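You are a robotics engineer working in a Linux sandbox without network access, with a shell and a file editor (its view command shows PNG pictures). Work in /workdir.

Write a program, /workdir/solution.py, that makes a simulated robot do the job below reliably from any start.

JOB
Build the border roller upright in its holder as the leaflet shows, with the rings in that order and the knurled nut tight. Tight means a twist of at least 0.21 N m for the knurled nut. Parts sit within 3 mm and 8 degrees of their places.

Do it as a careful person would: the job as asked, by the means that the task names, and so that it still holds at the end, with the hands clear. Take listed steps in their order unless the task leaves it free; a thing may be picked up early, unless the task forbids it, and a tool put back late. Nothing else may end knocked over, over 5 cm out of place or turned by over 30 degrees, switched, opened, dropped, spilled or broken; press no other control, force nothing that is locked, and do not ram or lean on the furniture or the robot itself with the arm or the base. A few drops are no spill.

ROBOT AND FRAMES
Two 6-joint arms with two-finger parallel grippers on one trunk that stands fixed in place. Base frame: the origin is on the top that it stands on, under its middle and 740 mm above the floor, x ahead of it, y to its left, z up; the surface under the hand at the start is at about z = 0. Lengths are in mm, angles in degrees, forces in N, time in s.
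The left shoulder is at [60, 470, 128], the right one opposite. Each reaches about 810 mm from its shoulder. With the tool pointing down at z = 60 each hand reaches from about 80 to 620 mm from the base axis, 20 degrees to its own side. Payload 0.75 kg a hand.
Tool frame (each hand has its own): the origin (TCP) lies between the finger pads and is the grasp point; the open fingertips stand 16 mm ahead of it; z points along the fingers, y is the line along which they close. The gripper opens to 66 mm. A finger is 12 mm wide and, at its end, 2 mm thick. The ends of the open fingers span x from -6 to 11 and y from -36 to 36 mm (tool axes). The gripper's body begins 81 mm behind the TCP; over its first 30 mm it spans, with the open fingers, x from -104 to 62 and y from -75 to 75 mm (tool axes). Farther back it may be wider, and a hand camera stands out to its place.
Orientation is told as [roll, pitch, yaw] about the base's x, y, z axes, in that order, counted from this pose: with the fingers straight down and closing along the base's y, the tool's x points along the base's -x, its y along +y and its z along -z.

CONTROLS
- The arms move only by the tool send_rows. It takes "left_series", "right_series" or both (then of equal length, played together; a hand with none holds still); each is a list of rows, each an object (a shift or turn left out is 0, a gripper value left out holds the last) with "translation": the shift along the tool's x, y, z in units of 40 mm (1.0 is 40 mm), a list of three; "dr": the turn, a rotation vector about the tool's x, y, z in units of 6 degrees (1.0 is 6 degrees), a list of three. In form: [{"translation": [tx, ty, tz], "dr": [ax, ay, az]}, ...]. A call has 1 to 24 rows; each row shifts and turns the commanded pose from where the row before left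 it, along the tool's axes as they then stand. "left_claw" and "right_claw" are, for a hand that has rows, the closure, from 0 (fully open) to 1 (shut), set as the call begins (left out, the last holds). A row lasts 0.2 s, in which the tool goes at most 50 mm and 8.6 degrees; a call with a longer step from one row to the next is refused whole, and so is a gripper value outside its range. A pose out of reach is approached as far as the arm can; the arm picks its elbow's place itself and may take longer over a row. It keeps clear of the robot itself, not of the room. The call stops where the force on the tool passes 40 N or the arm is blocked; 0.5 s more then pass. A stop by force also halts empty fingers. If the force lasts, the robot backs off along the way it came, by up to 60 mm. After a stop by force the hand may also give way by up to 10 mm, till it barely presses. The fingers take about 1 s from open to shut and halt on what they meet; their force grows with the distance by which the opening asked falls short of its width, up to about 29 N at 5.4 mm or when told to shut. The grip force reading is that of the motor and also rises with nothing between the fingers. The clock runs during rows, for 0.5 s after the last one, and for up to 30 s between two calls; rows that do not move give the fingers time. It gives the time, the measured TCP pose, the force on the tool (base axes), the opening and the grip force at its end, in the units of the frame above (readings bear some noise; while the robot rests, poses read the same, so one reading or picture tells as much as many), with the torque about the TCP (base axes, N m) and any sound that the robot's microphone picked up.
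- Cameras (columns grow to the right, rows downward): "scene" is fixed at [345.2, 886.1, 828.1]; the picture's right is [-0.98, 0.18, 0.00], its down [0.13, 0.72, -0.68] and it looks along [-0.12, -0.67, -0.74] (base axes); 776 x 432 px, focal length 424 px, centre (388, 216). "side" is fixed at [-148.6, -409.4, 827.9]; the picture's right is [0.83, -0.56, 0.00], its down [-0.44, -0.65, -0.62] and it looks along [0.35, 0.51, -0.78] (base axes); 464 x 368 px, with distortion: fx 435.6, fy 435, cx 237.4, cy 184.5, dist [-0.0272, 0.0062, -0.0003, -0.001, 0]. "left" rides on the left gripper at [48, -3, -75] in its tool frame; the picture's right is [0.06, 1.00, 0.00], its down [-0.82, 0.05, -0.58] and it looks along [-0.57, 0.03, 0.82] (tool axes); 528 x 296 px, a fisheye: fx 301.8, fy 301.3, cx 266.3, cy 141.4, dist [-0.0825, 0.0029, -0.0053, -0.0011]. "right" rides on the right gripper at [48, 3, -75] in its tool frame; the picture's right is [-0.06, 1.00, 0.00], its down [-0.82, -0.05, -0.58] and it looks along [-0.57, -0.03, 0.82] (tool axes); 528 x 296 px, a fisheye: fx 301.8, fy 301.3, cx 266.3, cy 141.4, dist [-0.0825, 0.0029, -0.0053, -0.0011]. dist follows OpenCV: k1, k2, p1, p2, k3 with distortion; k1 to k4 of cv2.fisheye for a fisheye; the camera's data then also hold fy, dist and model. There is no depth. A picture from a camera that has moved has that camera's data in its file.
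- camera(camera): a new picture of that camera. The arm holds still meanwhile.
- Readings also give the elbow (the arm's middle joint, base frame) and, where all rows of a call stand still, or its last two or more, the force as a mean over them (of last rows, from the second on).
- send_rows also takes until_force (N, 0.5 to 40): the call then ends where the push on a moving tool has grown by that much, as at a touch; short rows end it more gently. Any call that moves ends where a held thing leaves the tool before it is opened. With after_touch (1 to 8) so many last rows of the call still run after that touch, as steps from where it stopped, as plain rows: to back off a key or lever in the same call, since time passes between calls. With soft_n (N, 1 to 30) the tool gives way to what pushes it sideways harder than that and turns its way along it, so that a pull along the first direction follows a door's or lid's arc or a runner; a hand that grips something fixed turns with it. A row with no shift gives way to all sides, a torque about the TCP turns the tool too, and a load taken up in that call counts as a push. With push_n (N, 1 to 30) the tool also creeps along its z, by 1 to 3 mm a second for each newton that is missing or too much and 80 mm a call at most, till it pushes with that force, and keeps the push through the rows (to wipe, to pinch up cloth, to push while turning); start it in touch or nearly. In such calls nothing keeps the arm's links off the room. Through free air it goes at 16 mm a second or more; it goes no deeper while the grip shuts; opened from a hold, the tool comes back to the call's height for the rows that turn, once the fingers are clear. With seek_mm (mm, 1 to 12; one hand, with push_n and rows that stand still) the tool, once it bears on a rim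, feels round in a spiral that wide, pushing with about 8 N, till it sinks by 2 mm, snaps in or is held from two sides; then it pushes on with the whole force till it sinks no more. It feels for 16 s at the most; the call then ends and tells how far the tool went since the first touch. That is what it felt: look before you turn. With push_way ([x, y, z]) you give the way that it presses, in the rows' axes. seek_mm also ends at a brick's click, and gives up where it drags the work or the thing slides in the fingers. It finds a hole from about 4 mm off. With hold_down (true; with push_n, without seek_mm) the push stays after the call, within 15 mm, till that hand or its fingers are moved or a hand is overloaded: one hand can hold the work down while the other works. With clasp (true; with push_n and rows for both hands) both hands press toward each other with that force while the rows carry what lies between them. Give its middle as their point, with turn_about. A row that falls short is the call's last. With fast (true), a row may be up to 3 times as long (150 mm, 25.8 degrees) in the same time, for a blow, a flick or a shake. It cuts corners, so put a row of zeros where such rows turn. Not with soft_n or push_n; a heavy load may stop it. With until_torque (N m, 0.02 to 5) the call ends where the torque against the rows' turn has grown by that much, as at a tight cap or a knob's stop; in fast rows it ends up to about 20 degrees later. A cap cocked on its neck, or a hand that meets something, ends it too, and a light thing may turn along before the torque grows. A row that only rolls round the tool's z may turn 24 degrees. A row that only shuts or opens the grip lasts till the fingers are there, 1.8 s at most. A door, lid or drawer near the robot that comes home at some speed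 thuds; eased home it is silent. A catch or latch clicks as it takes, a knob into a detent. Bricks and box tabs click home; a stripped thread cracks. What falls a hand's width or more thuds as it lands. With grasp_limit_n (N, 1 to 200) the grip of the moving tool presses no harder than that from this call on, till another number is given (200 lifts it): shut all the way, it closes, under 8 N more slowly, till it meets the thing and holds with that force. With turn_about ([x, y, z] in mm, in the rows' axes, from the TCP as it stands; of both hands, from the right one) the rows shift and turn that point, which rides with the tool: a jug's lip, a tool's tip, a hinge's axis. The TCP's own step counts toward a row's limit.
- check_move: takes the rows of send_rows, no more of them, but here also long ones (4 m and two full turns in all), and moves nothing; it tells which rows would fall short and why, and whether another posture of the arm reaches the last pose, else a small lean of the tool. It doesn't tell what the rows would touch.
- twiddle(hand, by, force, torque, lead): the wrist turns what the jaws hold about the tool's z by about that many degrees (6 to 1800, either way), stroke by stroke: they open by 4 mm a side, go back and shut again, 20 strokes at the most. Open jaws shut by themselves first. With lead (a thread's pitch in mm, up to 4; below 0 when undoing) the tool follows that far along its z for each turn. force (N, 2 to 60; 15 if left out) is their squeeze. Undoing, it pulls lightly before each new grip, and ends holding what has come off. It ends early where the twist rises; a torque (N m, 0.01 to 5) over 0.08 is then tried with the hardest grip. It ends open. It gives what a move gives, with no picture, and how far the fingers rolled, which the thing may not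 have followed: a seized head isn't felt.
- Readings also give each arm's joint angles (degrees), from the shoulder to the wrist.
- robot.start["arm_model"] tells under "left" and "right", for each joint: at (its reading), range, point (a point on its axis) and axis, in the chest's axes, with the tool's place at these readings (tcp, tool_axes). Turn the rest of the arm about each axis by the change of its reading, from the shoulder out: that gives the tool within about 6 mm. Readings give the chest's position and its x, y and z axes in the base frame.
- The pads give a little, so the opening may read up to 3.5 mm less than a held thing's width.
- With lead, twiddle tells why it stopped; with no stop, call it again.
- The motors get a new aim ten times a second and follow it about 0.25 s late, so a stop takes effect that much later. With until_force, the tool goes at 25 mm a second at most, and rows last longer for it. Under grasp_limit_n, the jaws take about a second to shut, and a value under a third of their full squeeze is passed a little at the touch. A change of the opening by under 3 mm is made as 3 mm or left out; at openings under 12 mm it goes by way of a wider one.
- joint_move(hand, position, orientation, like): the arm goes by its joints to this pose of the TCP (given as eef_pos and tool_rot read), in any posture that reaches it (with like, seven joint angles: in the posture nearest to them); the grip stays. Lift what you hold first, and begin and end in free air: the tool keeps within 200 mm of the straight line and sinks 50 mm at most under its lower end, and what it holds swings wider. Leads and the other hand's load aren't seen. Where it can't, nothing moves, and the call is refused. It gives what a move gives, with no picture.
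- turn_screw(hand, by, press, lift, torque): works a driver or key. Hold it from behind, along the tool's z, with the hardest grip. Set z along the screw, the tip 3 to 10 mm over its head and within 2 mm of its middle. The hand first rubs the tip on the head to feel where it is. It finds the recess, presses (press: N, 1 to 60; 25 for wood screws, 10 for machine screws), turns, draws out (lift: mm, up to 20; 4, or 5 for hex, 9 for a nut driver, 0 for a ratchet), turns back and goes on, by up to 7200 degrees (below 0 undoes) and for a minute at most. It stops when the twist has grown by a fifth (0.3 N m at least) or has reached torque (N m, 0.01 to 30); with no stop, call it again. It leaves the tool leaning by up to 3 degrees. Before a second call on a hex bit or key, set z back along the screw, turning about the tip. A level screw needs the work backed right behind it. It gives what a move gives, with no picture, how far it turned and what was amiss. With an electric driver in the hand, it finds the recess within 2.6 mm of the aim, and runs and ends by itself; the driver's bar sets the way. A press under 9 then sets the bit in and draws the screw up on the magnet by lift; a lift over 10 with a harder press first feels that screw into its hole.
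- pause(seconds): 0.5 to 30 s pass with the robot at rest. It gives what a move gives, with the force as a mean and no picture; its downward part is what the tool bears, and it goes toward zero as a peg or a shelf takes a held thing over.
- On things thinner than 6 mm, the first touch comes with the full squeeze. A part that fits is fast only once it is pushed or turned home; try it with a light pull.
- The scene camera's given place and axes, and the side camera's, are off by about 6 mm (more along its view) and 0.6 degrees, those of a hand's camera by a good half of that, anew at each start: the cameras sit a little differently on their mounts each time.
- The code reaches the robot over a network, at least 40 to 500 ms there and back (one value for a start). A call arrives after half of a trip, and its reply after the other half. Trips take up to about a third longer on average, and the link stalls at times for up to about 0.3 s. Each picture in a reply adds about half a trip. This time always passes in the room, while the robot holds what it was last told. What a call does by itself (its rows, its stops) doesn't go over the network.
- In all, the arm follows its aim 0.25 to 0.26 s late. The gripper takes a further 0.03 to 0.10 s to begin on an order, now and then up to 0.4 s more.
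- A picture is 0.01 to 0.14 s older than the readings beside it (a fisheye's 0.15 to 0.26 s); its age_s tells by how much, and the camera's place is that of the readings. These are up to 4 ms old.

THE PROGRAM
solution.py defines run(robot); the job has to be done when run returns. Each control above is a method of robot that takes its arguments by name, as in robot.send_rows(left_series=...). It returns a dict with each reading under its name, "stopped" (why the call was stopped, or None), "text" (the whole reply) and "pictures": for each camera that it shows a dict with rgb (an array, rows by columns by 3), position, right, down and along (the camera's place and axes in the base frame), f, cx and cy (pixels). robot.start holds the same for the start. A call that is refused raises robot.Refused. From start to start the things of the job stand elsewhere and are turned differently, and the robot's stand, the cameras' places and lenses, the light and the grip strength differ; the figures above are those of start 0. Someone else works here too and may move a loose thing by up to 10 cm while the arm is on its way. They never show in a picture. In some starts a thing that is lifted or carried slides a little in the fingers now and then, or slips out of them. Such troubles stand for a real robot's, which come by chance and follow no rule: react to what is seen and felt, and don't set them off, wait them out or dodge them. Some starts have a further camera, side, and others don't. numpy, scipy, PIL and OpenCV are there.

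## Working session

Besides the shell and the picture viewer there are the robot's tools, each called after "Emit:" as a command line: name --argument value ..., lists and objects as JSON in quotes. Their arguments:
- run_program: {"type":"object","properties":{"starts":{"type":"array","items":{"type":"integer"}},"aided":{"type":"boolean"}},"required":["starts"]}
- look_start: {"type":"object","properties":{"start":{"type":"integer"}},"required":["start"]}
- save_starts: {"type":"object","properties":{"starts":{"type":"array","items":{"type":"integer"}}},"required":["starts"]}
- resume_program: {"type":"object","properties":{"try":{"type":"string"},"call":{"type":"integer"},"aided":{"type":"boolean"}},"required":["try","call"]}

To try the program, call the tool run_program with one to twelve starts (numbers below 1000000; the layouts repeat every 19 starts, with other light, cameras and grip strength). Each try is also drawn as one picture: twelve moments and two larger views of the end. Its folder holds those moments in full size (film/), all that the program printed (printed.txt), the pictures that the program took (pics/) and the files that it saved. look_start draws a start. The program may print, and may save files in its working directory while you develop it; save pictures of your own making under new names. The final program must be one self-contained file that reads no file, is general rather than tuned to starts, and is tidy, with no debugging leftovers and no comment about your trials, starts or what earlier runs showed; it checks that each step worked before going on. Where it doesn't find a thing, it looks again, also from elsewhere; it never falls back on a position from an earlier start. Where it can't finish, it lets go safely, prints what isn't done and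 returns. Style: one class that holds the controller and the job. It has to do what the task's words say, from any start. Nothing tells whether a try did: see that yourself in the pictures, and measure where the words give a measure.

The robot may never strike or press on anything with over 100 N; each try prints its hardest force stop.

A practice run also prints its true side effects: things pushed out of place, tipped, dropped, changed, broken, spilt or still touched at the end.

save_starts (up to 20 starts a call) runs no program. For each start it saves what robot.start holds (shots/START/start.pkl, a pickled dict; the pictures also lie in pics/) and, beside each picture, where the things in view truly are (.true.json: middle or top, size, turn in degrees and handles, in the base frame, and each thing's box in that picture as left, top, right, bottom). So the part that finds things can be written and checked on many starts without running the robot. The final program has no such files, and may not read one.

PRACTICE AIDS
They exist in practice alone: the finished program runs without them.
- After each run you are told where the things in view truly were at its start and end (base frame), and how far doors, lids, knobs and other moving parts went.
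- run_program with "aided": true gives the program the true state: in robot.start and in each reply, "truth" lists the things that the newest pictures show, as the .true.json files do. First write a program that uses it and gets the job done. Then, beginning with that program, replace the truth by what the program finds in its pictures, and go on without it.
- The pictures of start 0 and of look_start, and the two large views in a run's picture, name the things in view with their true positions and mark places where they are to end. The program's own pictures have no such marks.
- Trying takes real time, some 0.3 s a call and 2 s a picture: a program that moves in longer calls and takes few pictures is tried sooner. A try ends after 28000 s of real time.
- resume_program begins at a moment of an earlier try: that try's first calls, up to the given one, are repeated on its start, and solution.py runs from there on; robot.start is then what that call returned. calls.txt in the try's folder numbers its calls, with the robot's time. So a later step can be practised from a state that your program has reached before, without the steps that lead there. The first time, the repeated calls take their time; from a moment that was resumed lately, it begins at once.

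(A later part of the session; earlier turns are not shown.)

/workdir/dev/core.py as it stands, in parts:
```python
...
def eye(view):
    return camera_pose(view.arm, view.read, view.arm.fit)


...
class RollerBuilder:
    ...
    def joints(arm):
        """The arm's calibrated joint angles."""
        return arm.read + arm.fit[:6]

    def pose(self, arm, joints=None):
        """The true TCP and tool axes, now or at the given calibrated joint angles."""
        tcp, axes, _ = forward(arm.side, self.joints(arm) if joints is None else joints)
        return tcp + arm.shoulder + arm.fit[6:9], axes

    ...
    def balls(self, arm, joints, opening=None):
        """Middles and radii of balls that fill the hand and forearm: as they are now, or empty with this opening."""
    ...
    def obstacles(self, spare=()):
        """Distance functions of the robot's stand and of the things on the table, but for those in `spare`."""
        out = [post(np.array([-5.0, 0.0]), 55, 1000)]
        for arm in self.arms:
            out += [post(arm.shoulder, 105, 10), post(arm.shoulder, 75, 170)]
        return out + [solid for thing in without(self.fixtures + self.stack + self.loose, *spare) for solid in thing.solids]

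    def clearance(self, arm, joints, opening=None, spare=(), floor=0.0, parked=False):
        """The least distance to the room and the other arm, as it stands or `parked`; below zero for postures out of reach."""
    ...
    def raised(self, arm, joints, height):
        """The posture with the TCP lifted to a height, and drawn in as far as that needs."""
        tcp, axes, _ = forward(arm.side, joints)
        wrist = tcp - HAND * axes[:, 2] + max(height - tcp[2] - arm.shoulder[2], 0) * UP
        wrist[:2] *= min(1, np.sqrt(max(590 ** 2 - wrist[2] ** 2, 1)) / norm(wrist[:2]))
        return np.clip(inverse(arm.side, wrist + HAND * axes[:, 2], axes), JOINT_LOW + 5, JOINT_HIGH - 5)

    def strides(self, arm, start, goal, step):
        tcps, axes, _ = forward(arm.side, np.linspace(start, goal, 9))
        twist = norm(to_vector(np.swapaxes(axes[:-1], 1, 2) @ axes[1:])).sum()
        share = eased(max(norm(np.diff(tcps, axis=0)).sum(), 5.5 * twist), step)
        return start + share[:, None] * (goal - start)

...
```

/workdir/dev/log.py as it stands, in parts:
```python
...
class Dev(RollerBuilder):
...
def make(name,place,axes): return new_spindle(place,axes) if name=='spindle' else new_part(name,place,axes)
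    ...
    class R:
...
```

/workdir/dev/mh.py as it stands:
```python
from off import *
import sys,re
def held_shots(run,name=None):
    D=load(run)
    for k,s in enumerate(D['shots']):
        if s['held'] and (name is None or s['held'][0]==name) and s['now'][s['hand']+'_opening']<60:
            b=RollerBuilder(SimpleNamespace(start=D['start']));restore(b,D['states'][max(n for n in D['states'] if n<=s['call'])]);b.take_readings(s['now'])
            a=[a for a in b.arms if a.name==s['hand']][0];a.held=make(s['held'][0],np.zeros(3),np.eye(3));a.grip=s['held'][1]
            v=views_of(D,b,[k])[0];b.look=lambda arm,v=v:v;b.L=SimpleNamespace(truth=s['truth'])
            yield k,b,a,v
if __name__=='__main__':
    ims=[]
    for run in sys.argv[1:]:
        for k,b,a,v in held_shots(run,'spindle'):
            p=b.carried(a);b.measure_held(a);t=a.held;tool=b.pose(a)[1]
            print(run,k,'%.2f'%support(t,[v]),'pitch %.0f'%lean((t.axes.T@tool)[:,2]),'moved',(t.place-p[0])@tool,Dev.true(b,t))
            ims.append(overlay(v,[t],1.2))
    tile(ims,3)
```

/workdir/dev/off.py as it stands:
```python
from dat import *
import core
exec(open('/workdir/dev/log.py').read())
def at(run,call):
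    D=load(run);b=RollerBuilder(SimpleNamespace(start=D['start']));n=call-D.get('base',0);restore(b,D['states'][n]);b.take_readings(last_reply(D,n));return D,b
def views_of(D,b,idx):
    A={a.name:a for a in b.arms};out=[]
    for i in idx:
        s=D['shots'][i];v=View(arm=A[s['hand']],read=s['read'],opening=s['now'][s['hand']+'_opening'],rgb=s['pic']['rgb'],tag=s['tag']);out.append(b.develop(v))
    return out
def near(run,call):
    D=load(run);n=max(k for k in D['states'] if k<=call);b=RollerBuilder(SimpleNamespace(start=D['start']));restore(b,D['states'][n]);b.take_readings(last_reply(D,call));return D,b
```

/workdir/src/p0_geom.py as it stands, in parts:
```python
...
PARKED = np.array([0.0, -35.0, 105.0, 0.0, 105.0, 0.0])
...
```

Emit:
run_program --starts '[38,39,40,41,42,43,44,45,46,47]'

```text
start 38: the program ran to its end; ended at 1362 s after 723 calls; force stops 0; side effects: none; picture: runs/024_start38/film.png
truly, at the start (base frame, mm): spindle middle [196.0, 83.0, 79.0], turned 65.0 degrees; end disc middle [270.0, 19.0, 5.0], turned 150.0 degrees; dot ring middle [203.0, 258.0, 8.0], turned -29.0 degrees; spacer middle [514.0, -47.0, 5.0], turned 154.0 degrees; diamond ring middle [521.0, -121.0, 8.0], turned -112.0 degrees; spacer middle [416.0, 412.0, 5.0], turned -1.0 degrees; bar ring middle [151.0, -198.0, 8.0], turned 150.0 degrees; spacer middle [178.0, 589.0, 5.0], turned -79.0 degrees; cross ring middle [397.0, 205.0, 8.0], turned -103.0 degrees; end disc middle [245.0, -78.0, 5.0], turned -172.0 degrees; knurled nut middle [326.0, -118.0, 6.0], turned 175.0 degrees; spindle block middle [360.0, 300.0, 16.0], turned -90.0 degrees; leaflet middle [575.0, 213.0, 133.0], turned -91.0 degrees; sealed dye bottle middle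 [650.0, -250.0, 55.0], turned -93.0 degrees; sealed dye bottle middle [638.0, -315.0, 55.0], turned -92.0 degrees
truly, at the end (base frame, mm): spindle middle [280.0, 150.0, 89.0], turned 88.0 degrees; end disc middle [280.0, 150.0, 45.0], turned 178.0 degrees; dot ring middle [280.0, 150.0, 58.0], turned -2.0 degrees; spacer middle [280.0, 150.0, 122.0], turned 177.0 degrees; diamond ring middle [280.0, 150.0, 84.0], turned -2.0 degrees; spacer middle [280.0, 150.0, 71.0], turned -93.0 degrees; bar ring middle [280.0, 150.0, 109.0], turned 88.0 degrees; cross ring middle [280.0, 150.0, 135.0], turned -92.0 degrees; end disc middle [280.0, 150.0, 148.0], turned -93.0 degrees; knurled nut middle [280.0, 150.0, 160.0], turned -42.0 degrees; spindle block middle [360.0, 300.0, 16.0], turned -90.0 degrees

start 39: the program ran to its end; ended at 1152 s after 634 calls; force stops 0; side effects: none; picture: runs/024_start39/film.png
truly, at the start (base frame, mm): spindle middle [497.0, 263.0, 79.0], turned -85.0 degrees; end disc middle [257.0, -148.0, 5.0], turned 104.0 degrees; dot ring middle [89.0, 122.0, 8.0], turned -79.0 degrees; spacer middle [363.0, 121.0, 5.0], turned 80.0 degrees; diamond ring middle [379.0, -2.0, 8.0], turned 139.0 degrees; spacer middle [283.0, 275.0, 5.0], turned -27.0 degrees; bar ring middle [388.0, -111.0, 8.0], turned -155.0 degrees; spacer middle [315.0, 345.0, 5.0], turned -83.0 degrees; cross ring middle [190.0, 20.0, 8.0], turned 14.0 degrees; end disc middle [220.0, -337.0, 5.0], turned 82.0 degrees; knurled nut middle [333.0, -220.0, 6.0], turned 138.0 degrees; spindle block middle [360.0, 200.0, 16.0], turned -90.0 degrees; leaflet middle [574.0, 3.0, 133.0], turned -88.0 degrees; sealed dye bottle middle [650.0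, -350.0, 55.0], turned -93.0 degrees
truly, at the end (base frame, mm): spindle middle [280.0, 50.0, 89.0], turned -93.0 degrees; end disc middle [280.0, 50.0, 148.0], turned -5.0 degrees; dot ring middle [280.0, 50.0, 58.0], turned -93.0 degrees; spacer middle [280.0, 50.0, 122.0], turned 86.0 degrees; diamond ring middle [280.0, 50.0, 83.0], turned 87.0 degrees; spacer middle [280.0, 50.0, 71.0], turned -4.0 degrees; bar ring middle [280.0, 50.0, 109.0], turned -93.0 degrees; spacer middle [280.0, 50.0, 96.0], turned -93.0 degrees; cross ring middle [280.0, 50.0, 135.0], turned -2.0 degrees; end disc middle [280.0, 50.0, 45.0], turned -92.0 degrees; knurled nut middle [280.0, 50.0, 159.0], turned 35.0 degrees; spindle block middle [360.0, 200.0, 16.0], turned -90.0 degrees

start 40: the program ran to its end; ended at 1734 s after 853 calls; force stops 0; side effects: none; picture: runs/024_start40/film.png
truly, at the start (base frame, mm): spindle middle [169.0, 97.0, 79.0], turned -65.0 degrees; end disc middle [391.0, -291.0, 5.0], turned -13.0 degrees; dot ring middle [332.0, 457.0, 8.0], turned -93.0 degrees; spacer middle [153.0, -202.0, 5.0], turned -167.0 degrees; diamond ring middle [258.0, 1.0, 8.0], turned -9.0 degrees; spacer middle [399.0, 377.0, 5.0], turned 102.0 degrees; bar ring middle [424.0, -200.0, 8.0], turned -4.0 degrees; spacer middle [256.0, 376.0, 5.0], turned 118.0 degrees; cross ring middle [138.0, 360.0, 8.0], turned -19.0 degrees; end disc middle [257.0, -140.0, 5.0], turned 74.0 degrees; knurled nut middle [371.0, 49.0, 6.0], turned 110.0 degrees; sealed dye bottle middle [638.0, -495.0, 55.0], turned -99.0 degrees; sealed dye bottle middle [650.0, -430.0, 55.0], turned -84.0 degrees; sealed dye bottle middle [638.0, -365.0, 55.0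], turned -92.0 degrees; spindle block middle [360.0, 250.0, 16.0], turned -90.0 degrees; sealed dye bottle middle [650.0, -300.0, 55.0], turned -93.0 degrees
truly, at the end (base frame, mm): spindle middle [280.0, 100.0, 89.0], turned -93.0 degrees; end disc middle [280.0, 100.0, 149.0], turned -94.0 degrees; dot ring middle [280.0, 100.0, 58.0], turned 177.0 degrees; spacer middle [280.0, 100.0, 123.0], turned -4.0 degrees; diamond ring middle [280.0, 100.0, 84.0], turned -3.0 degrees; spacer middle [280.0, 100.0, 97.0], turned 86.0 degrees; bar ring middle [280.0, 100.0, 110.0], turned -2.0 degrees; spacer middle [280.0, 100.0, 71.0], turned 85.0 degrees; cross ring middle [280.0, 100.0, 136.0], turned -94.0 degrees; end disc middle [280.0, 100.0, 45.0], turned 88.0 degrees; knurled nut middle [280.0, 100.0, 160.0], turned -114.0 degrees; spindle block middle [360.0, 250.0, 16.0], turned -90.0 degrees

start 41: the program ran to its end; ended at 1227 s after 654 calls; force stops 0; side effects: none; picture: runs/024_start41/film.png
truly, at the start (base frame, mm): spindle middle [115.0, 53.0, 79.0], turned -87.0 degrees; end disc middle [63.0, -194.0, 5.0], turned 115.0 degrees; dot ring middle [112.0, 304.0, 8.0], turned -133.0 degrees; spacer middle [94.0, 123.0, 5.0], turned 89.0 degrees; diamond ring middle [158.0, -80.0, 8.0], turned 161.0 degrees; spacer middle [319.0, 115.0, 5.0], turned -149.0 degrees; bar ring middle [284.0, -27.0, 8.0], turned 42.0 degrees; spacer middle [268.0, 453.0, 5.0], turned -89.0 degrees; cross ring middle [310.0, 372.0, 8.0], turned 22.0 degrees; end disc middle [319.0, -175.0, 5.0], turned -111.0 degrees; knurled nut middle [403.0, -315.0, 6.0], turned -158.0 degrees; spindle block middle [310.0, 250.0, 16.0], turned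 -90.0 degrees; leaflet middle [509.0, 159.0, 133.0], turned -90.0 degrees; sealed dye bottle middle [600.0, -300.0, 55.0], turned -93.0 degrees; sealed dye bottle middle [588.0, -365.0, 55.0], turned -92.0 degrees
truly, at the end (base frame, mm): spindle middle [230.0, 100.0, 89.0], turned -2.0 degrees; end disc middle [230.0, 100.0, 148.0], turned 180.0 degrees; dot ring middle [230.0, 100.0, 58.0], turned 178.0 degrees; spacer middle [230.0, 100.0, 97.0], turned 89.0 degrees; diamond ring middle [230.0, 100.0, 84.0], turned 179.0 degrees; spacer middle [230.0, 100.0, 123.0], turned 179.0 degrees; bar ring middle [230.0, 100.0, 110.0], turned -1.0 degrees; spacer middle [230.0, 100.0, 71.0], turned 180.0 degrees; cross ring middle [230.0, 100.0, 136.0], turned -1.0 degrees; end disc middle [230.0, 100.0, 45.0], turned -2.0 degrees; knurled nut middle [230.0, 100.0, 160.0], turned 136.0 degrees; spindle block middle [310.0, 250.0, 16.0], turned -90.0 degrees; sealed dye bottle middle [588.0, -495.0, 55.0], turned -99.0 degrees; sealed dye bottle middle [600.0, -430.0, 55.0], turned -84.0 degrees

start 42: the program ran to its end; ended at 1108 s after 714 calls; force stops 1, the hardest at 40 N; side effects: none; picture: runs/024_start42/film.png
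truly, at the start (base frame, mm): spindle middle [428.0, 307.0, 79.0], turned -70.0 degrees; end disc middle [139.0, -118.0, 5.0], turned -52.0 degrees; dot ring middle [121.0, 141.0, 8.0], turned -141.0 degrees; spacer middle [322.0, -375.0, 5.0], turned -78.0 degrees; diamond ring middle [358.0, -174.0, 8.0], turned 35.0 degrees; spacer middle [470.0, 237.0, 5.0], turned 69.0 degrees; bar ring middle [468.0, -392.0, 8.0], turned 74.0 degrees; spacer middle [210.0, 212.0, 5.0], turned 114.0 degrees; cross ring middle [210.0, 310.0, 8.0], turned -88.0 degrees; end disc middle [401.0, -264.0, 5.0], turned -76.0 degrees; knurled nut middle [547.0, -295.0, 6.0], turned 10.0 degrees; spindle block middle [410.0, 150.0, 16.0], turned -90.0 degrees; leaflet middle [610.0, -31.0, 133.0], turned -91.0 degrees; sealed dye bottle middle [700.0, -400.0, 55.0], turned -93.0 degrees
truly, at the end (base frame, mm): spindle middle [330.0, 0.0, 89.0], turned -90.0 degrees; end disc middle [330.0, 0.0, 148.0], turned 91.0 degrees; dot ring middle [329.0, 0.0, 58.0], turned -90.0 degrees; spacer middle [329.0, 0.0, 71.0], turned 90.0 degrees; diamond ring middle [330.0, 0.0, 84.0], turned 1.0 degrees; spacer middle [330.0, 0.0, 97.0], turned 0.0 degrees; bar ring middle [330.0, 0.0, 110.0], turned -89.0 degrees; spacer middle [330.0, 0.0, 123.0], turned 1.0 degrees; cross ring middle [330.0, 0.0, 135.0], turned -179.0 degrees; end disc middle [330.0, 0.0, 45.0], turned -90.0 degrees; knurled nut middle [330.0, 0.0, 160.0], turned 2.0 degrees

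start 43: the program ran to its end; ended at 1088 s after 647 calls; force stops 0; side effects: none; picture: runs/024_start43/film.png
truly, at the start (base frame, mm): spindle middle [310.0, 125.0, 79.0], turned 0.0 degrees; end disc middle [251.0, 207.0, 5.0], turned 157.0 degrees; dot ring middle [327.0, -50.0, 8.0], turned -59.0 degrees; spacer middle [403.0, -29.0, 5.0], turned -144.0 degrees; diamond ring middle [282.0, -369.0, 8.0], turned -27.0 degrees; spacer middle [221.0, 300.0, 5.0], turned -108.0 degrees; bar ring middle [416.0, -157.0, 8.0], turned 164.0 degrees; spacer middle [220.0, 374.0, 5.0], turned -46.0 degrees; cross ring middle [493.0, 404.0, 8.0], turned -21.0 degrees; end disc middle [263.0, -188.0, 5.0], turned -29.0 degrees; knurled nut middle [21.0, -187.0, 6.0], turned -163.0 degrees; spindle block middle [360.0, 200.0, 16.0], turned -90.0 degrees; leaflet middle [574.0, 36.0, 133.0], turned -94.0 degrees; sealed dye bottle middle [650.0, -350.0, 55.0], turned -93.0 degrees
truly, at the end (base frame, mm): spindle middle [280.0, 50.0, 89.0], turned -3.0 degrees; end disc middle [280.0, 50.0, 45.0], turned 178.0 degrees; dot ring middle [280.0, 50.0, 58.0], turned -93.0 degrees; spacer middle [280.0, 50.0, 122.0], turned 179.0 degrees; diamond ring middle [280.0, 50.0, 84.0], turned -92.0 degrees; spacer middle [280.0, 50.0, 71.0], turned -92.0 degrees; bar ring middle [280.0, 50.0, 110.0], turned -93.0 degrees; spacer middle [280.0, 50.0, 97.0], turned -3.0 degrees; cross ring middle [280.0, 50.0, 135.0], turned -93.0 degrees; end disc middle [280.0, 50.0, 148.0], turned 86.0 degrees; knurled nut middle [280.0, 50.0, 160.0], turned 169.0 degrees; spindle block middle [360.0, 200.0, 16.0], turned -90.0 degrees

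start 44: the program ran to its end; ended at 1034 s after 612 calls; force stops 0; side effects: none; picture: runs/024_start44/film.png
truly, at the start (base frame, mm): spindle middle [305.0, -158.0, 17.0], turned -90.0 degrees; end disc middle [124.0, 81.0, 5.0], turned 162.0 degrees; dot ring middle [263.0, 329.0, 8.0], turned -100.0 degrees; spacer middle [304.0, -161.0, 5.0], turned 92.0 degrees; diamond ring middle [259.0, -230.0, 8.0], turned -119.0 degrees; spacer middle [424.0, -94.0, 5.0], turned 3.0 degrees; bar ring middle [396.0, -165.0, 8.0], turned -7.0 degrees; spacer middle [267.0, 185.0, 5.0], turned 27.0 degrees; cross ring middle [444.0, 13.0, 8.0], turned 54.0 degrees; end disc middle [393.0, -248.0, 5.0], turned -91.0 degrees; knurled nut middle [471.0, -314.0, 6.0], turned 82.0 degrees; spindle block middle [410.0, 150.0, 16.0], turned -90.0 degrees; leaflet middle [631.0, 33.0, 133.0], turned -101.0 degrees
truly, at the end (base frame, mm): spindle middle [330.0, 0.0, 89.0], turned 89.0 degrees; end disc middle [330.0, 0.0, 149.0], turned -179.0 degrees; dot ring middle [330.0, 0.0, 58.0], turned 179.0 degrees; spacer middle [330.0, 0.0, 123.0], turned 91.0 degrees; diamond ring middle [330.0, 0.0, 84.0], turned -1.0 degrees; spacer middle [330.0, 0.0, 97.0], turned 89.0 degrees; bar ring middle [330.0, 0.0, 110.0], turned 0.0 degrees; spacer middle [330.0, 0.0, 71.0], turned -91.0 degrees; cross ring middle [330.0, 0.0, 136.0], turned 1.0 degrees; end disc middle [330.0, 0.0, 45.0], turned -92.0 degrees; knurled nut middle [330.0, 0.0, 160.0], turned 130.0 degrees

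start 45: the program ran to its end; ended at 1249 s after 601 calls; force stops 0; side effects: none; picture: runs/024_start45/film.png
truly, at the start (base frame, mm): spindle middle [225.0, 161.0, 79.0], turned -116.0 degrees; end disc middle [331.0, -168.0, 5.0], turned -66.0 degrees; dot ring middle [121.0, 246.0, 8.0], turned 132.0 degrees; spacer middle [170.0, -195.0, 5.0], turned -85.0 degrees; diamond ring middle [187.0, -299.0, 8.0], turned -24.0 degrees; spacer middle [184.0, 19.0, 5.0], turned -140.0 degrees; bar ring middle [396.0, 97.0, 8.0], turned -147.0 degrees; spacer middle [273.0, 409.0, 5.0], turned -105.0 degrees; cross ring middle [209.0, 271.0, 8.0], turned -103.0 degrees; end disc middle [81.0, -88.0, 5.0], turned 43.0 degrees; knurled nut middle [402.0, -318.0, 6.0], turned 110.0 degrees; spindle block middle [360.0, 200.0, 16.0], turned -90.0 degrees; leaflet middle [567.0, -29.0, 133.0], turned -88.0 degrees
truly, at the end (base frame, mm): spindle middle [280.0, 50.0, 89.0], turned -93.0 degrees; end disc middle [280.0, 50.0, 148.0], turned 176.0 degrees; dot ring middle [280.0, 50.0, 58.0], turned 176.0 degrees; spacer middle [280.0, 50.0, 122.0], turned 86.0 degrees; diamond ring middle [280.0, 50.0, 84.0], turned 86.0 degrees; spacer middle [280.0, 50.0, 71.0], turned -94.0 degrees; bar ring middle [280.0, 50.0, 109.0], turned 176.0 degrees; spacer middle [280.0, 50.0, 96.0], turned -94.0 degrees; cross ring middle [280.0, 50.0, 135.0], turned 175.0 degrees; end disc middle [280.0, 50.0, 45.0], turned 86.0 degrees; knurled nut middle [280.0, 50.0, 160.0], turned -132.0 degrees; spindle block middle [360.0, 200.0, 16.0], turned -90.0 degrees

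start 46: the program ran to its end; ended at 953 s after 642 calls; force stops 0; side effects: none; picture: runs/024_start46/film.png
truly, at the start (base frame, mm): spindle middle [259.0, -33.0, 79.0], turned -27.0 degrees; end disc middle [220.0, -106.0, 5.0], turned -131.0 degrees; dot ring middle [239.0, 272.0, 8.0], turned 93.0 degrees; spacer middle [270.0, 98.0, 5.0], turned -43.0 degrees; diamond ring middle [189.0, -324.0, 8.0], turned 15.0 degrees; spacer middle [156.0, 37.0, 5.0], turned 139.0 degrees; bar ring middle [416.0, 8.0, 8.0], turned 44.0 degrees; spacer middle [540.0, 347.0, 5.0], turned -156.0 degrees; cross ring middle [350.0, 381.0, 8.0], turned -53.0 degrees; end disc middle [286.0, -210.0, 5.0], turned -102.0 degrees; knurled nut middle [404.0, -205.0, 6.0], turned -158.0 degrees; spindle block middle [410.0, 150.0, 16.0], turned -90.0 degrees; leaflet middle [622.0, 7.0, 133.0], turned -97.0 degrees
truly, at the end (base frame, mm): spindle middle [330.0, 0.0, 89.0], turned -3.0 degrees; end disc middle [330.0, 0.0, 148.0], turned -91.0 degrees; dot ring middle [330.0, 0.0, 57.0], turned 88.0 degrees; spacer middle [330.0, 0.0, 96.0], turned -3.0 degrees; diamond ring middle [330.0, 0.0, 83.0], turned -92.0 degrees; spacer middle [330.0, 0.0, 70.0], turned 87.0 degrees; bar ring middle [330.0, 0.0, 109.0], turned 87.0 degrees; spacer middle [330.0, 0.0, 122.0], turned 177.0 degrees; cross ring middle [330.0, 0.0, 135.0], turned -91.0 degrees; end disc middle [330.0, 0.0, 44.0], turned -2.0 degrees; knurled nut middle [330.0, 0.0, 159.0], turned 54.0 degrees

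start 47: the program ran to its end; ended at 915 s after 603 calls; force stops 0; side effects: none; picture: runs/024_start47/film.png
truly, at the start (base frame, mm): spindle middle [419.0, -14.0, 79.0], turned -120.0 degrees; end disc middle [315.0, -434.0, 5.0], turned 23.0 degrees; dot ring middle [421.0, 325.0, 8.0], turned -134.0 degrees; spacer middle [446.0, -278.0, 5.0], turned 94.0 degrees; diamond ring middle [377.0, -221.0, 8.0], turned -110.0 degrees; spacer middle [288.0, 396.0, 5.0], turned -31.0 degrees; bar ring middle [228.0, -13.0, 8.0], turned 72.0 degrees; spacer middle [296.0, 176.0, 5.0], turned -133.0 degrees; cross ring middle [142.0, 47.0, 8.0], turned 35.0 degrees; end disc middle [392.0, -106.0, 5.0], turned 37.0 degrees; knurled nut middle [474.0, -217.0, 6.0], turned -17.0 degrees; spindle block middle [410.0, 150.0, 16.0], turned -90.0 degrees; leaflet middle [629.0, -66.0, 133.0], turned -86.0 degrees; sealed dye bottle middle [700.0, -400.0, 55.0], turned -93.0 degrees
truly, at the end (base frame, mm): spindle middle [330.0, 0.0, 89.0], turned -93.0 degrees; end disc middle [330.0, 0.0, 45.0], turned 177.0 degrees; dot ring middle [330.0, 0.0, 58.0], turned -94.0 degrees; spacer middle [330.0, 0.0, 123.0], turned 86.0 degrees; diamond ring middle [330.0, 0.0, 84.0], turned 176.0 degrees; spacer middle [330.0, 0.0, 97.0], turned -4.0 degrees; bar ring middle [330.0, 0.0, 110.0], turned 86.0 degrees; spacer middle [330.0, 0.0, 71.0], turned -94.0 degrees; cross ring middle [330.0, 0.0, 135.0], turned 176.0 degrees; end disc middle [330.0, 0.0, 148.0], turned -3.0 degrees; knurled nut middle [330.0, 0.0, 160.0], turned 16.0 degrees
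```

```bash
cd /workdir; for s in 38 39 40 41 42 43 44 45 46 47; do echo "=== $s: $(cat runs/024_start$s/printed.txt | head -3)"; grep -E "tighten|FAILED|False|!!|search|empty_hand|Trace|None" runs/024_start$s/notes.txt | grep -v -E "relay None|stroke" | cut -c1-200; grep -E " stroke " runs/024_start$s/notes.txt | awk '{printf "%s ",$3}'; grep regrip runs/024_start$s/notes.txt | tail -1 | awk '{print "grip",$NF}'; done
```

```text
=== 38: 
[267|58]   hover False [70.4 50.4 21.  -0.  79.7 -0.4]
[267|58]  thread False
[273|58]  empty_hand None
[361|71]   confirm False 0.03 [-4.3  7.2  0. ] 
[376|75]   search [513.5 -52.5   0. ] (end disc,nut,green ring,spacer)
[376|75]  pick False
[716|93]   tighten (7,0.27)
(0.03,False) (0.02,False) (0.06,False) (0.03,False) (0.02,False) (0.03,False) (0.06,False) (0.27,True) (0.19,True) grip 32.60
=== 39: 
[627|85]   tighten (7,0.32)
(0.02,False) (0.02,False) (0.02,False) (0.01,False) (0.04,False) (0.04,False) (0.04,False) (0.32,False) grip 31.90
=== 40: 
[366|72]    !! send_rows None left hand out of reach, approached as far as the arm can: row 4 (row 4: the arm would meet the robot's body; short by 4.0 mm and 0.0 degrees)
[367|72]    !! send_rows None left hand out of reach, approached as far as the arm can: row 1 (row 1: the arm would meet the robot's body; short by 5.0 mm and 0.0 degrees)
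[385|76]   search [142.  359.5   0. ] (end disc,nut,green ring)
[385|76]  pick False
[392|77]    !! send_rows None left hand out of reach, approached as far as the arm can: row 4 (row 4: the arm would meet the robot's body; short by 5.0 mm and 0.0 degrees)
[393|77]    !! send_rows None left hand out of reach, approached as far as the arm can: row 1 (row 1: the arm would meet the robot's body; short by 5.0 mm and 0.0 degrees)
[411|81]   search [141.2 359.7   0. ] (end disc,nut,green ring)
[411|81]  pick False
[417|82]    !! send_rows None left hand out of reach, approached as far as the arm can: row 4 (row 4: the arm would meet the robot's body; short by 5.0 mm and 0.0 degrees)
[418|82]    !! send_rows None left hand out of reach, approached as far as the arm can: row 1 (row 1: the arm would meet the robot's body; short by 5.0 mm and 0.0 degrees)
[436|86]   search [141.1 359.6   0. ] (end disc,nut,green ring)
[436|86]  pick False
[450|90]  search [190. 330.   0.] (end disc,nut,green ring)
[464|94]  search [190. 560.   0.] (end disc,nut,green ring)
[479|98]  search [190. 110.   0.] (end disc,nut,green ring)
[493|102]  search [430. 330.   0.] (end disc,nut,green ring)
[507|106]  search [430. 560.   0.] (end disc,nut,green ring)
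[522|110]  search [430. 110.   0.] (end disc,nut,green ring)
[537|114]  search [ 190. -110.    0.] (end disc,nut,green ring)
[551|118]  search [ 430. -110.    0.] (end disc,nut,green ring)
[566|122]  search [ 190. -330.    0.] (end disc,nut,green ring)
[580|126]  search [ 430. -330.    0.] (end disc,nut,green ring)
[594|130]  search [ 190. -560.    0.] (end disc,nut,green ring)
[609|134]  search [ 430. -560.    0.] (end disc,nut,green ring)
[846|146]   tighten (7,0.36)
(0.05,False) (0.04,False) (0.06,False) (0.05,False) (0.03,False) (0.03,False) (0.09,False) (0.28,True) (0.36,False) grip 27.90
=== 41: 
[149|40]     !! send_rows stopped in row 8 (left hand): the held thing left the tool; the commanded pose is now the measured one stopped in row 8 (left hand): the held thing left the tool; the command
[150|40]    travel FAILED left [65.8 11.1 86.7  0.3 82.2 65.3] [65.3 12.6 92.1  0.3 75.7 64.4]
[150|40]   hover False [65.8 11.1 86.7  0.3 82.2 65.3]
[150|40]  seat_spindle False
[165|44]   search [226.7  93.8  81.2] (yellow ring,end disc,blue ring,end disc,red ring,spacer,spacer,green ring,spacer,nut,spindle)
[165|44]  empty_hand None
[362|73]   confirm False 0.03 [ 2.8 -0.7  0. ] 
[376|77]   search [281.  -30.7   0. ] (end disc,spacer,green ring,nut,yellow ring)
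[376|77]  pick False
[647|99]   tighten (7,0.33)
(0.02,False) (0.03,False) (0.02,False) (0.04,False) (0.04,False) (0.06,False) (0.03,False) (0.33,False) grip 28.80
=== 42: 
[150|41]   !! send_rows stopped in row 1 (left hand): the force on the tool passed its limit at 40 N (the readings are from after the stop); the commanded pose is now the measured one stopped in row 1
[280|58]   ease_in FAILED
[364|70]   ease_in FAILED
[377|71]   ease_in FAILED
[705|89]     !! send_rows stopped in row 2 (right hand): the held thing left the tool; the commanded pose is now the measured one stopped in row 2 (right hand): the held thing left the tool; the comma
[705|89]   tighten (7,0.28)
(0.05,False) (0.02,False) (0.04,False) (0.06,False) (0.04,False) (0.02,False) (0.03,False) (0.25,True) (0.28,True) grip 32.80
=== 43: 
[159|41]   ease_in FAILED
[463|82]   travel FAILED right [ 97.5  -2.2 130.2   0.1  52.   27.5] [ 79.7  37.   70.    0.5  72.7 -70.5]
[463|82]  set_down False
[463|82]    travel FAILED right [ 97.5  -2.2 130.2   0.1  52.   27.5] [ 79.7  36.8  70.2   0.4  72.4 -50.3]
[463|82]   set_down False
[469|82]  empty_hand None
[640|88]   tighten (7,0.32)
(0.03,False) (0.08,False) (0.03,False) (0.03,False) (0.06,False) (0.02,False) (0.09,False) (0.32,False) grip 32.50
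=== 44: 
[353|71]  search [430. 110.   0.] (end disc,nut,green ring)
[367|75]  search [ 430. -110.    0.] (end disc,nut,green ring,spacer)
[605|91]   tighten (7,0.36)
(0.02,False) (0.05,False) (0.03,False) (0.01,False) (0.05,False) (0.03,False) (0.03,False) (0.36,False) grip 33.30
=== 45: 
[594|85]   tighten (7,0.30)
(0.05,False) (0.04,False) (0.04,False) (0.03,False) (0.03,False) (0.03,False) (0.09,False) (0.30,False) grip 33.30
=== 46: 
[635|83]   tighten (7,0.39)
(0.01,False) (0.03,False) (0.02,False) (0.06,False) (0.04,False) (0.03,False) (0.04,False) (0.21,True) (0.39,False) grip 32.70
=== 47: 
[596|83]   tighten (7,0.31)
(0.04,False) (0.06,False) (0.04,False) (0.05,False) (0.03,False) (0.04,False) (0.03,False) (0.31,False) grip 31.00
```

```bash
cd /workdir; sed -n '/===== spindle/,/===== blue/p' runs/024_start41/notes.txt | cut -c1-200; echo; sed -n '/===== spindle/,/===== end/p' runs/024_start42/notes.txt | cut -c1-260; grep -B7 -A6 "ease_in FAILED" runs/024_start42/notes.txt | cut -c1-150; tail -22 runs/024_start42/notes.txt | cut -c1-200
```

```text
[132|38] ===== spindle
[132|38]  plan [114.3  51.6   0. ] 0.21 0.3s left lean 0.00 relay None
[137|39]   confirm True 0.80 [ 1.4 -0.   0. ] 
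[142|39]   settle 3 [0.4 0.6 0.1]
[143|39]   lower 1 z 92.00 [-0.9  0.   0.2] F [ 0.8 -1.6  5.5]
[148|40]   measure_held True 0.80 13.70 moved [-0.3 -0.3  1.4] tilt [ 0.1 -0.6 89.9] 
[148|40]  pick True
[149|40]     !! send_rows stopped in row 8 (left hand): the held thing left the tool; the commanded pose is now the measured one stopped in row 8 (left hand): the held thing left the tool; the command
[150|40]    travel FAILED left [65.8 11.1 86.7  0.3 82.2 65.3] [65.3 12.6 92.1  0.3 75.7 64.4]
[150|40]   hover False [65.8 11.1 86.7  0.3 82.2 65.3]
[150|40]  seat_spindle False
[165|44]   search [226.7  93.8  81.2] (yellow ring,end disc,blue ring,end disc,red ring,spacer,spacer,green ring,spacer,nut,spindle)
[165|44]  empty_hand None
[165|44]  plan [163.8   0.4  17.6] 11.71 1.1s right lean 24.58 relay None
[169|45]   confirm True 0.95 [1.  0.7 2.9] 
[171|45]   settle 0 [ 1.4  0.  -0.9]
[174|45]   lower 3 z 23.00 [0.9 2.  1.2] F [ 8.  16.2 -0.1]
[179|46]   measure_held True 0.95 13.70 moved [0.2 1.7 1.9] tilt [-0.4 -0.9 -0.4] 
[179|46]  pick True
[183|47]    measure_held True 0.81 13.70 moved [-1.9 -0.  -3.2] tilt [ 0.   1.4 -0.1] 
[190|47]    settle 6 [-0.7 -0.3 -2. ]
[190|47]   hover True [  65.6   23.1  106.6  127.8   29.  -139.4]
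[192|47]    lower 2 z 109.46 [1.  2.8 8.7] F [-1.7 -3.   8. ]
[195|47]   lower 2 z 92.06 [-0.1  2.6  6.2] F [-2.1 -7.5  8.7]
[205|49]  seat_spindle True
[205|49] ===== end disc
[205|49]  plan [ 314.8 -179.     0. ] 3.29 0.4s right lean 20.00 relay None
[209|50]   confirm True 1.00 [-0.   0.8  0. ] 
[211|50]   settle 0 [-1.1  0.8  0.7]
[212|50]   lower 1 z 17.09 [-0.4  0.8 -0.1] F [-0.1  1.8  3.9]
[217|51]   measure_held True 0.97 49.70 moved [-0.4 -0.3  0.2] tilt [-59.2   0.2 169. ] 
[217|51]  pick True
[221|52]    measure_held True 0.97 49.70 moved [ 0.   0.4 -0.1] tilt [ 0.3 -1.  -0.4] 
[223|52]    settle 1 [0.2 0.8 0.9]
[223|52]   hover True [  77.    38.2   41.9   -9.7   82.5 -151. ]
[224|52]    lower 1 z 174.80 [-0.4  0.4  0.3] F [ 6.4 25.1  5.6]
[225|52]    lower 1 z 160.80 [ 0.5 -0.2  0.8] F [ 5.9 23.   2.9]
[226|52]    lower 1 z 150.80 [ 0.5 -0.4 -0.7] F [-0.7  2.6  3.9]
[226|52]   lowest_reach 72.00
[227|52]   lower 1 z 88.80 [-0.2 -1.2 -0.5] F [0.1 2.7 5. ]
[232|53]    height_over_stack -0.10 views 1 
[232|53]   check_stack True
[232|53]  thread True
[232|53] ===== blue ring

[130|38] ===== spindle
[130|38]  plan [426.5 305.7  -0. ] 1.00 0.2s left lean 10.00 relay None
[134|39]   confirm True 0.93 [0.2 0.3 0. ] 
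[136|39]   settle 0 [-1.1  0.7 -1.6]
[137|39]   lower 1 z 92.16 [-0.8  0.6 -0.9] F [-0.6 -0.3  3.7]
[142|40]   measure_held True 0.87 13.50 moved [-0.1  0.8 -3.3] tilt [ 0.3 -0.9  0. ] 
[142|40]  pick True
[145|41]    measure_held True 0.93 13.50 moved [ 2.   0.  -4.3] tilt [-0.1  1.6 -0. ] 
[146|41]    settle 0 [-0.1  0.1  0.1]
[146|41]   hover True [63.9 37.6 54.1 -9.5 84.3 65. ]
[147|41]    lower 1 z 108.75 [-1.  -0.2 -1. ] F [ 0.4 -2.3  2.2]
[149|41]   lower 2 z 91.35 [-0.4 -0.8  8.6] F [-1.3 -3.4 22.1]
[150|41]   !! send_rows stopped in row 1 (left hand): the force on the tool passed its limit at 40 N (the readings are from after the stop); the commanded pose is now the measured one stopped in row 1 (left hand): the force on the tool passed its limit at 40 N
[160|43]  seat_spindle True
[160|43] ===== end disc
[272|57]   measure_held True 0.93 48.10 moved [ 0.7 -0.9 -0.5] tilt [-15.7   0.   88. ] 
[272|57]  pick True
[275|58]    measure_held True 0.93 48.10 moved [-0.3  0.1  0.7] tilt [ 0.1 -0.3  0.5] 
[276|58]    settle 0 [ 0.6  0.2 -0.3]
[276|58]   hover True [ 56.6  37.6  41.4   9.1  96.5 118.1]
[277|58]    lower 1 z 176.22 [-0.6 -0.2  0.7] F [13.  20.5  3.7]
[279|58]    lower 2 z 162.22 [-0.1 -0.4  4.3] F [11.1 17.   8. ]
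[280|58]   ease_in FAILED
[284|59]    measure_held True 0.90 48.90 moved [ 1.   0.1 -0.4] tilt [-0.6  1.8  2.3] 
[285|59]    settle 0 [ 0.6  0.5 -0.4]
[285|59]   hover True [ 57.1  39.4  38.    7.8  99.2 116.1]
[287|59]    lower 2 z 175.83 [-0.6 -0.1  0.7] F [13.5 20.7  6. ]
[289|59]    lower 2 z 161.83 [-0.1 -0.1  0.9] F [ 9.3 14.6  3.4]
[290|59]    lower 1 z 151.83 [-0.2 -0.  -1. ] F [1.8 3.5 4. ]
--
[353|69]   measure_held True 0.86 48.10 moved [ 1.  -1.2 -1.1] tilt [15.9  0.9 89. ] 
[353|69]  pick True
[357|70]    measure_held True 0.86 48.10 moved [ 0.1 -0.1 -0.7] tilt [ 0.8 -0.2  1.2] 
[360|70]    settle 2 [-0.1 -0.6  1.2]
[360|70]   hover True [60.1 32.7 49.6  0.5 87.5 -2.1]
[361|70]    lower 1 z 175.68 [ 0.7  0.5 -1.3] F [11.3 19.7  3.7]
[363|70]    lower 2 z 161.68 [1.4 1.3 6.6] F [ 7.9 13.7  8.5]
[364|70]   ease_in FAILED
[368|71]    measure_held True 0.86 49.10 moved [ 1.8  0.3 -2. ] tilt [-0.4  1.4 -0.9] 
[373|71]    settle 4 [-0.7 -0.1  0.5]
[373|71]   hover True [60.4 31.5 52.3  0.  84.4 -1. ]
[374|71]    lower 1 z 174.53 [-0.2  0.6  0.1] F [10.1 18.6  5. ]
[376|71]    lower 2 z 160.53 [1.  0.4 8.8] F [ 6.6 12.5  9.3]
[377|71]   ease_in FAILED
[381|72]    measure_held True 0.85 49.10 moved [-1.2  0.6  2. ] tilt [-0.5 -0.3 -0.4] 
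[383|72]    settle 1 [ 0.7 -0.1  1. ]
[383|72]   hover True [60.4 31.2 52.4 -0.3 84.2 -0.3]
[385|72]    lower 2 z 175.95 [-0.8 -0.6 -1.5] F [11.1 17.6  3.8]
[387|72]    lower 2 z 161.95 [-0.5 -0.7 -0.9] F [10.1 15.7  3.6]
[388|72]    lower 1 z 151.95 [-0.7 -1.1 -0.2] F [1.5 2.1 4.3]
[641|89]    stroke (0.03,False)
[649|89]     settle 6 [ 0.8 -0.1  1.9]
[650|89]    regrip True [  2.   -0.4 176.6] 30.50 32.80
[658|89]     twist 5 0.14 j6 -36 z 176.2 30.50
[663|89]     twist 5 0.13 j6 4 z 176.2 30.50
[668|89]     twist 5 0.30 j6 43 z 176.9 30.80
[673|89]     twist 5 0.17 j6 54 z 176.8 30.00
[673|89]    stroke (0.25,True)
[677|89]     settle 2 [-0.4 -0.3 -0.9]
[678|89]    regrip True [ -0.3  -2.2 174.3] 30.80 32.80
[684|89]     twist 5 0.21 j6 -146 z 174.4 30.50
[689|89]     twist 5 0.32 j6 -136 z 174.6 30.50
[694|89]     twist 5 0.33 j6 -126 z 174.6 30.50
[699|89]     twist 5 0.19 j6 -116 z 174.6 30.50
[704|89]     twist 5 0.27 j6 -106 z 174.6 30.20
[705|89]     !! send_rows stopped in row 2 (right hand): the held thing left the tool; the commanded pose is now the measured one stopped in row 2 (right hand): the held thing left the tool; the comma
[705|89]    stroke (0.28,True)
[705|89]   tighten (7,0.28)
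[711|90]    height_over_stack 2.46 views 1 
[711|90]   check_stack True
[711|90]  screw_on True
[714|90] real 1955.15 cpu 38.62
```

View /workdir/runs/024_start41/film.png

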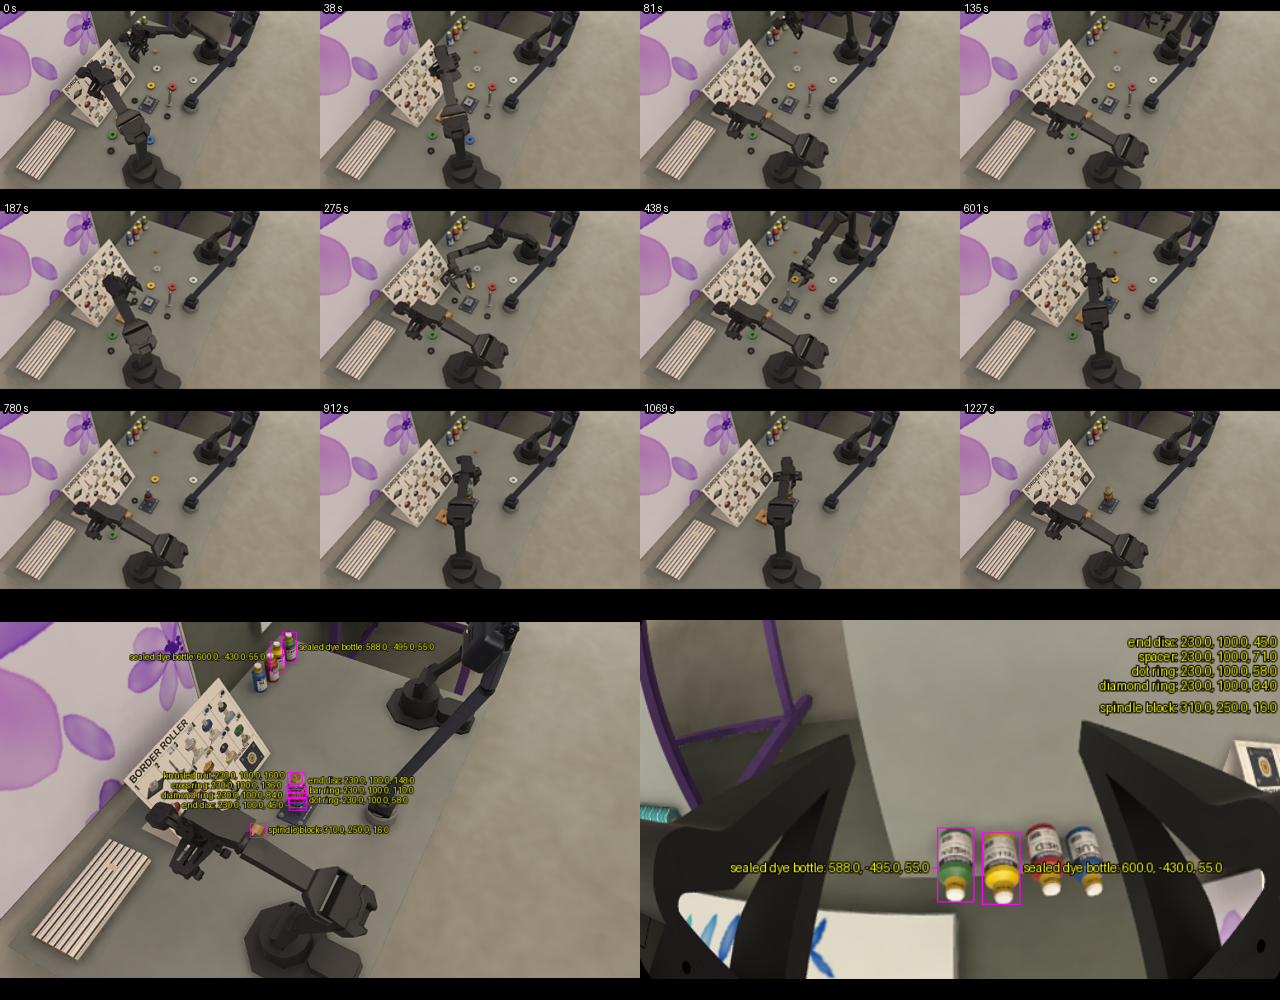

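```bash
cd /workdir/dev; grep -B4 -A5 "^\[366|" ../runs/024_start40/notes.txt | cut -c1-170; grep -A8 "===== nut" ../runs/024_start43/notes.txt | cut -c1-170; cat > z4.py <<'EOF'
from off import *
np.set_printoptions(precision=1)
for call in (364,365,366,367):
    D,b=near('024_start40',call);a=b.arms[0];p,R=b.pose(a);m,r=b.balls(a,b.joints(a))
    d=[ (s(m)-r) for s in b.obstacles()[:3]]
    print(call,p,R[:,2],R[:,0],b.joints(a),[(round(x.min()),x.argmin()) for x in d])
D,b=near('024_start43',463);a=b.arms[1];s=D['shots'][81];a.held=make('nut',np.zeros(3),np.eye(3));a.grip=s['held'][1];b.loose=[]
goal=np.array([79.7,37,70,.5,72.7,-70.5]);start=b.joints(a);print(b.clearance(a,np.array([start,goal])),b.pose(a),b.pose(a,goal)[0],b.joints(b.arms[0]))
for low,high in ((110,110),(170,170),(240,240),(310,240),(380,380)):
  way=[b.raised(a,start,low),b.raised(a,goal,high)]
  for way in (way,[way[0], PARKED + (way[0] + way[1]) / 2 * [1, 0, 0, 0, 0, 1], way[1]]):
    c=[start]+way+[goal];print(low,high,[b.clearance(a,b.strides(a,x,y,14)).min().round() for x,y in zip(c,c[1:])],b.clearance(a,b.strides(a,c[0],c[1],14))[:8].round())
EOF
python3 z4.py; python3 mh.py 024_start42 024_start41 024_start38 024_start39
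```

```text
[359|71] ===== green ring
[359|71]  plan [142.  359.5   0. ] 1.88 0.2s left lean 10.00 relay None
[363|72]   confirm True 0.87 [-0.7  0.1  0. ] 
[365|72]   settle 0 [ 1.3 -0.3 -0.2]
[366|72]    !! send_rows None left hand out of reach, approached as far as the arm can: row 4 (row 4: the arm would meet the robot's body; short by 4.0 mm and 0.0 degrees
[367|72]    !! send_rows None left hand out of reach, approached as far as the arm can: row 1 (row 1: the arm would meet the robot's body; short by 5.0 mm and 0.0 degrees
[367|72]   lower 2 z 19.97 [ 3.  -2.6 15. ] F [ 2.  -0.2  4.5]
[385|76]   search [142.  359.5   0. ] (end disc,nut,green ring)
[385|76]  pick False
[385|76]  plan [141.2 359.7   0. ] 1.89 0.2s left lean 10.00 relay None
[449|80] ===== nut
[449|80]  plan [  22.3 -186.7    0. ] 10.09 3.0s right lean 0.00 relay [150.  40.   0.]
[453|81]   confirm True 0.97 [1.1 0.7 0. ] 
[457|81]   settle 2 [ 0.1  0.4 -0. ]
[458|81]   lower 1 z 17.50 [ 0.2 -0.4 -0.2] F [ 0.2  0.7 10. ]
[463|82]   measure_held True 1.00 30.80 moved [-0.2  0.4 -1. ] tilt [ -0.5   0.6 -69.6] 
[463|82]  pick True
[463|82]   travel FAILED right [ 97.5  -2.2 130.2   0.1  52.   27.5] [ 79.7  37.   70.    0.5  72.7 -70.5]
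[463|82]  set_down False
364 [153.6 353.6  73.1] [-0.1  0.1 -1. ] [-0.8  0.6  0.2] [ 48.6 -25.2 146.5   1.8  68.6   8.8] [(249, np.int64(22)), (58, np.int64(1)), (25, np.int64(36))]
365 [148.5 354.6  39.5] [-0.1  0.1 -1. ] [-0.8  0.6  0.2] [ 49.5 -20.6 151.    2.2  59.5   9.3] [(247, np.int64(22)), (31, np.int64(1)), (21, np.int64(36))]
366 [147.7 354.4  35.1] [-0.1  0.1 -1. ] [-0.8  0.6  0.2] [ 49.7 -19.7 151.5   2.3  58.3   9.3] [(247, np.int64(22)), (28, np.int64(1)), (21, np.int64(36))]
367 [147.5 354.5  35. ] [-0.1  0.1 -1. ] [-0.8  0.6  0.2] [ 49.8 -19.8 151.5   2.3  58.3   9.3] [(247, np.int64(22)), (28, np.int64(1)), (21, np.int64(36))]
[23.8 24.7] (array([  22.7, -186.5,   47.1]), array([[-0.3, -0.9, -0. ],
       [-0.9,  0.3, -0. ],
       [ 0. ,  0. , -1. ]])) [150.5  39.7  46. ] [  0.4 -35.3 105.   -0.4 105.    0.5]
110 110 [np.float64(22.0), np.float64(-45.0), np.float64(25.0)] [23. 23. 22. 22. 23. 23. 24.]
110 110 [np.float64(22.0), np.float64(24.0), np.float64(-45.0), np.float64(25.0)] [23. 23. 22. 22. 23. 23. 24.]
170 170 [np.float64(18.0), np.float64(-45.0), np.float64(25.0)] [23. 21. 20. 18. 18. 18. 18. 19.]
170 170 [np.float64(18.0), np.float64(25.0), np.float64(-44.0), np.float64(25.0)] [23. 21. 20. 18. 18. 18. 18. 19.]
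240 240 [np.float64(9.0), np.float64(-45.0), np.float64(14.0)] [23. 20. 17. 14. 12. 11. 10.  9.]
240 240 [np.float64(9.0), np.float64(25.0), np.float64(-44.0), np.float64(14.0)] [23. 20. 17. 14. 12. 11. 10.  9.]
310 240 [np.float64(-3.0), np.float64(-46.0), np.float64(14.0)] [22. 19. 14. 10.  7.  4.  1. -0.]
310 240 [np.float64(-3.0), np.float64(25.0), np.float64(-44.0), np.float64(14.0)] [22. 19. 14. 10.  7.  4.  1. -0.]
380 380 [np.float64(-20.0), np.float64(-40.0), np.float64(-32.0)] [ 22.  17.  11.   6.   1.  -4.  -7. -11.]
380 380 [np.float64(-20.0), np.float64(21.0), np.float64(-25.0), np.float64(-32.0)] [ 22.  17.  11.   6.   1.  -4.  -7. -11.]
024_start42 39 0.87 pitch 9 moved [ 0.   1.1 -3. ] 
024_start42 40 0.93 pitch 11 moved [ 2.   0.4 -4.1] 
024_start41 39 0.80 pitch 0 moved [-0.3  0.1  2. ] 
024_start41 45 0.95 pitch 70 moved [0.  1.6 2. ] 
024_start41 46 0.81 pitch 71 moved [-1.9 -0.1 -3. ] 
024_start38 39 0.90 pitch 1 moved [ 1.3 -0.6 -1.2] 
024_start38 40 0.80 pitch 1 moved [-0.1  0.4 -1.2] 
024_start39 39 0.85 pitch 1 moved [-0.6 -0.5  0.5] 
024_start39 40 0.85 pitch 1 moved [ 1.5 -0.1 -4.2] 
```

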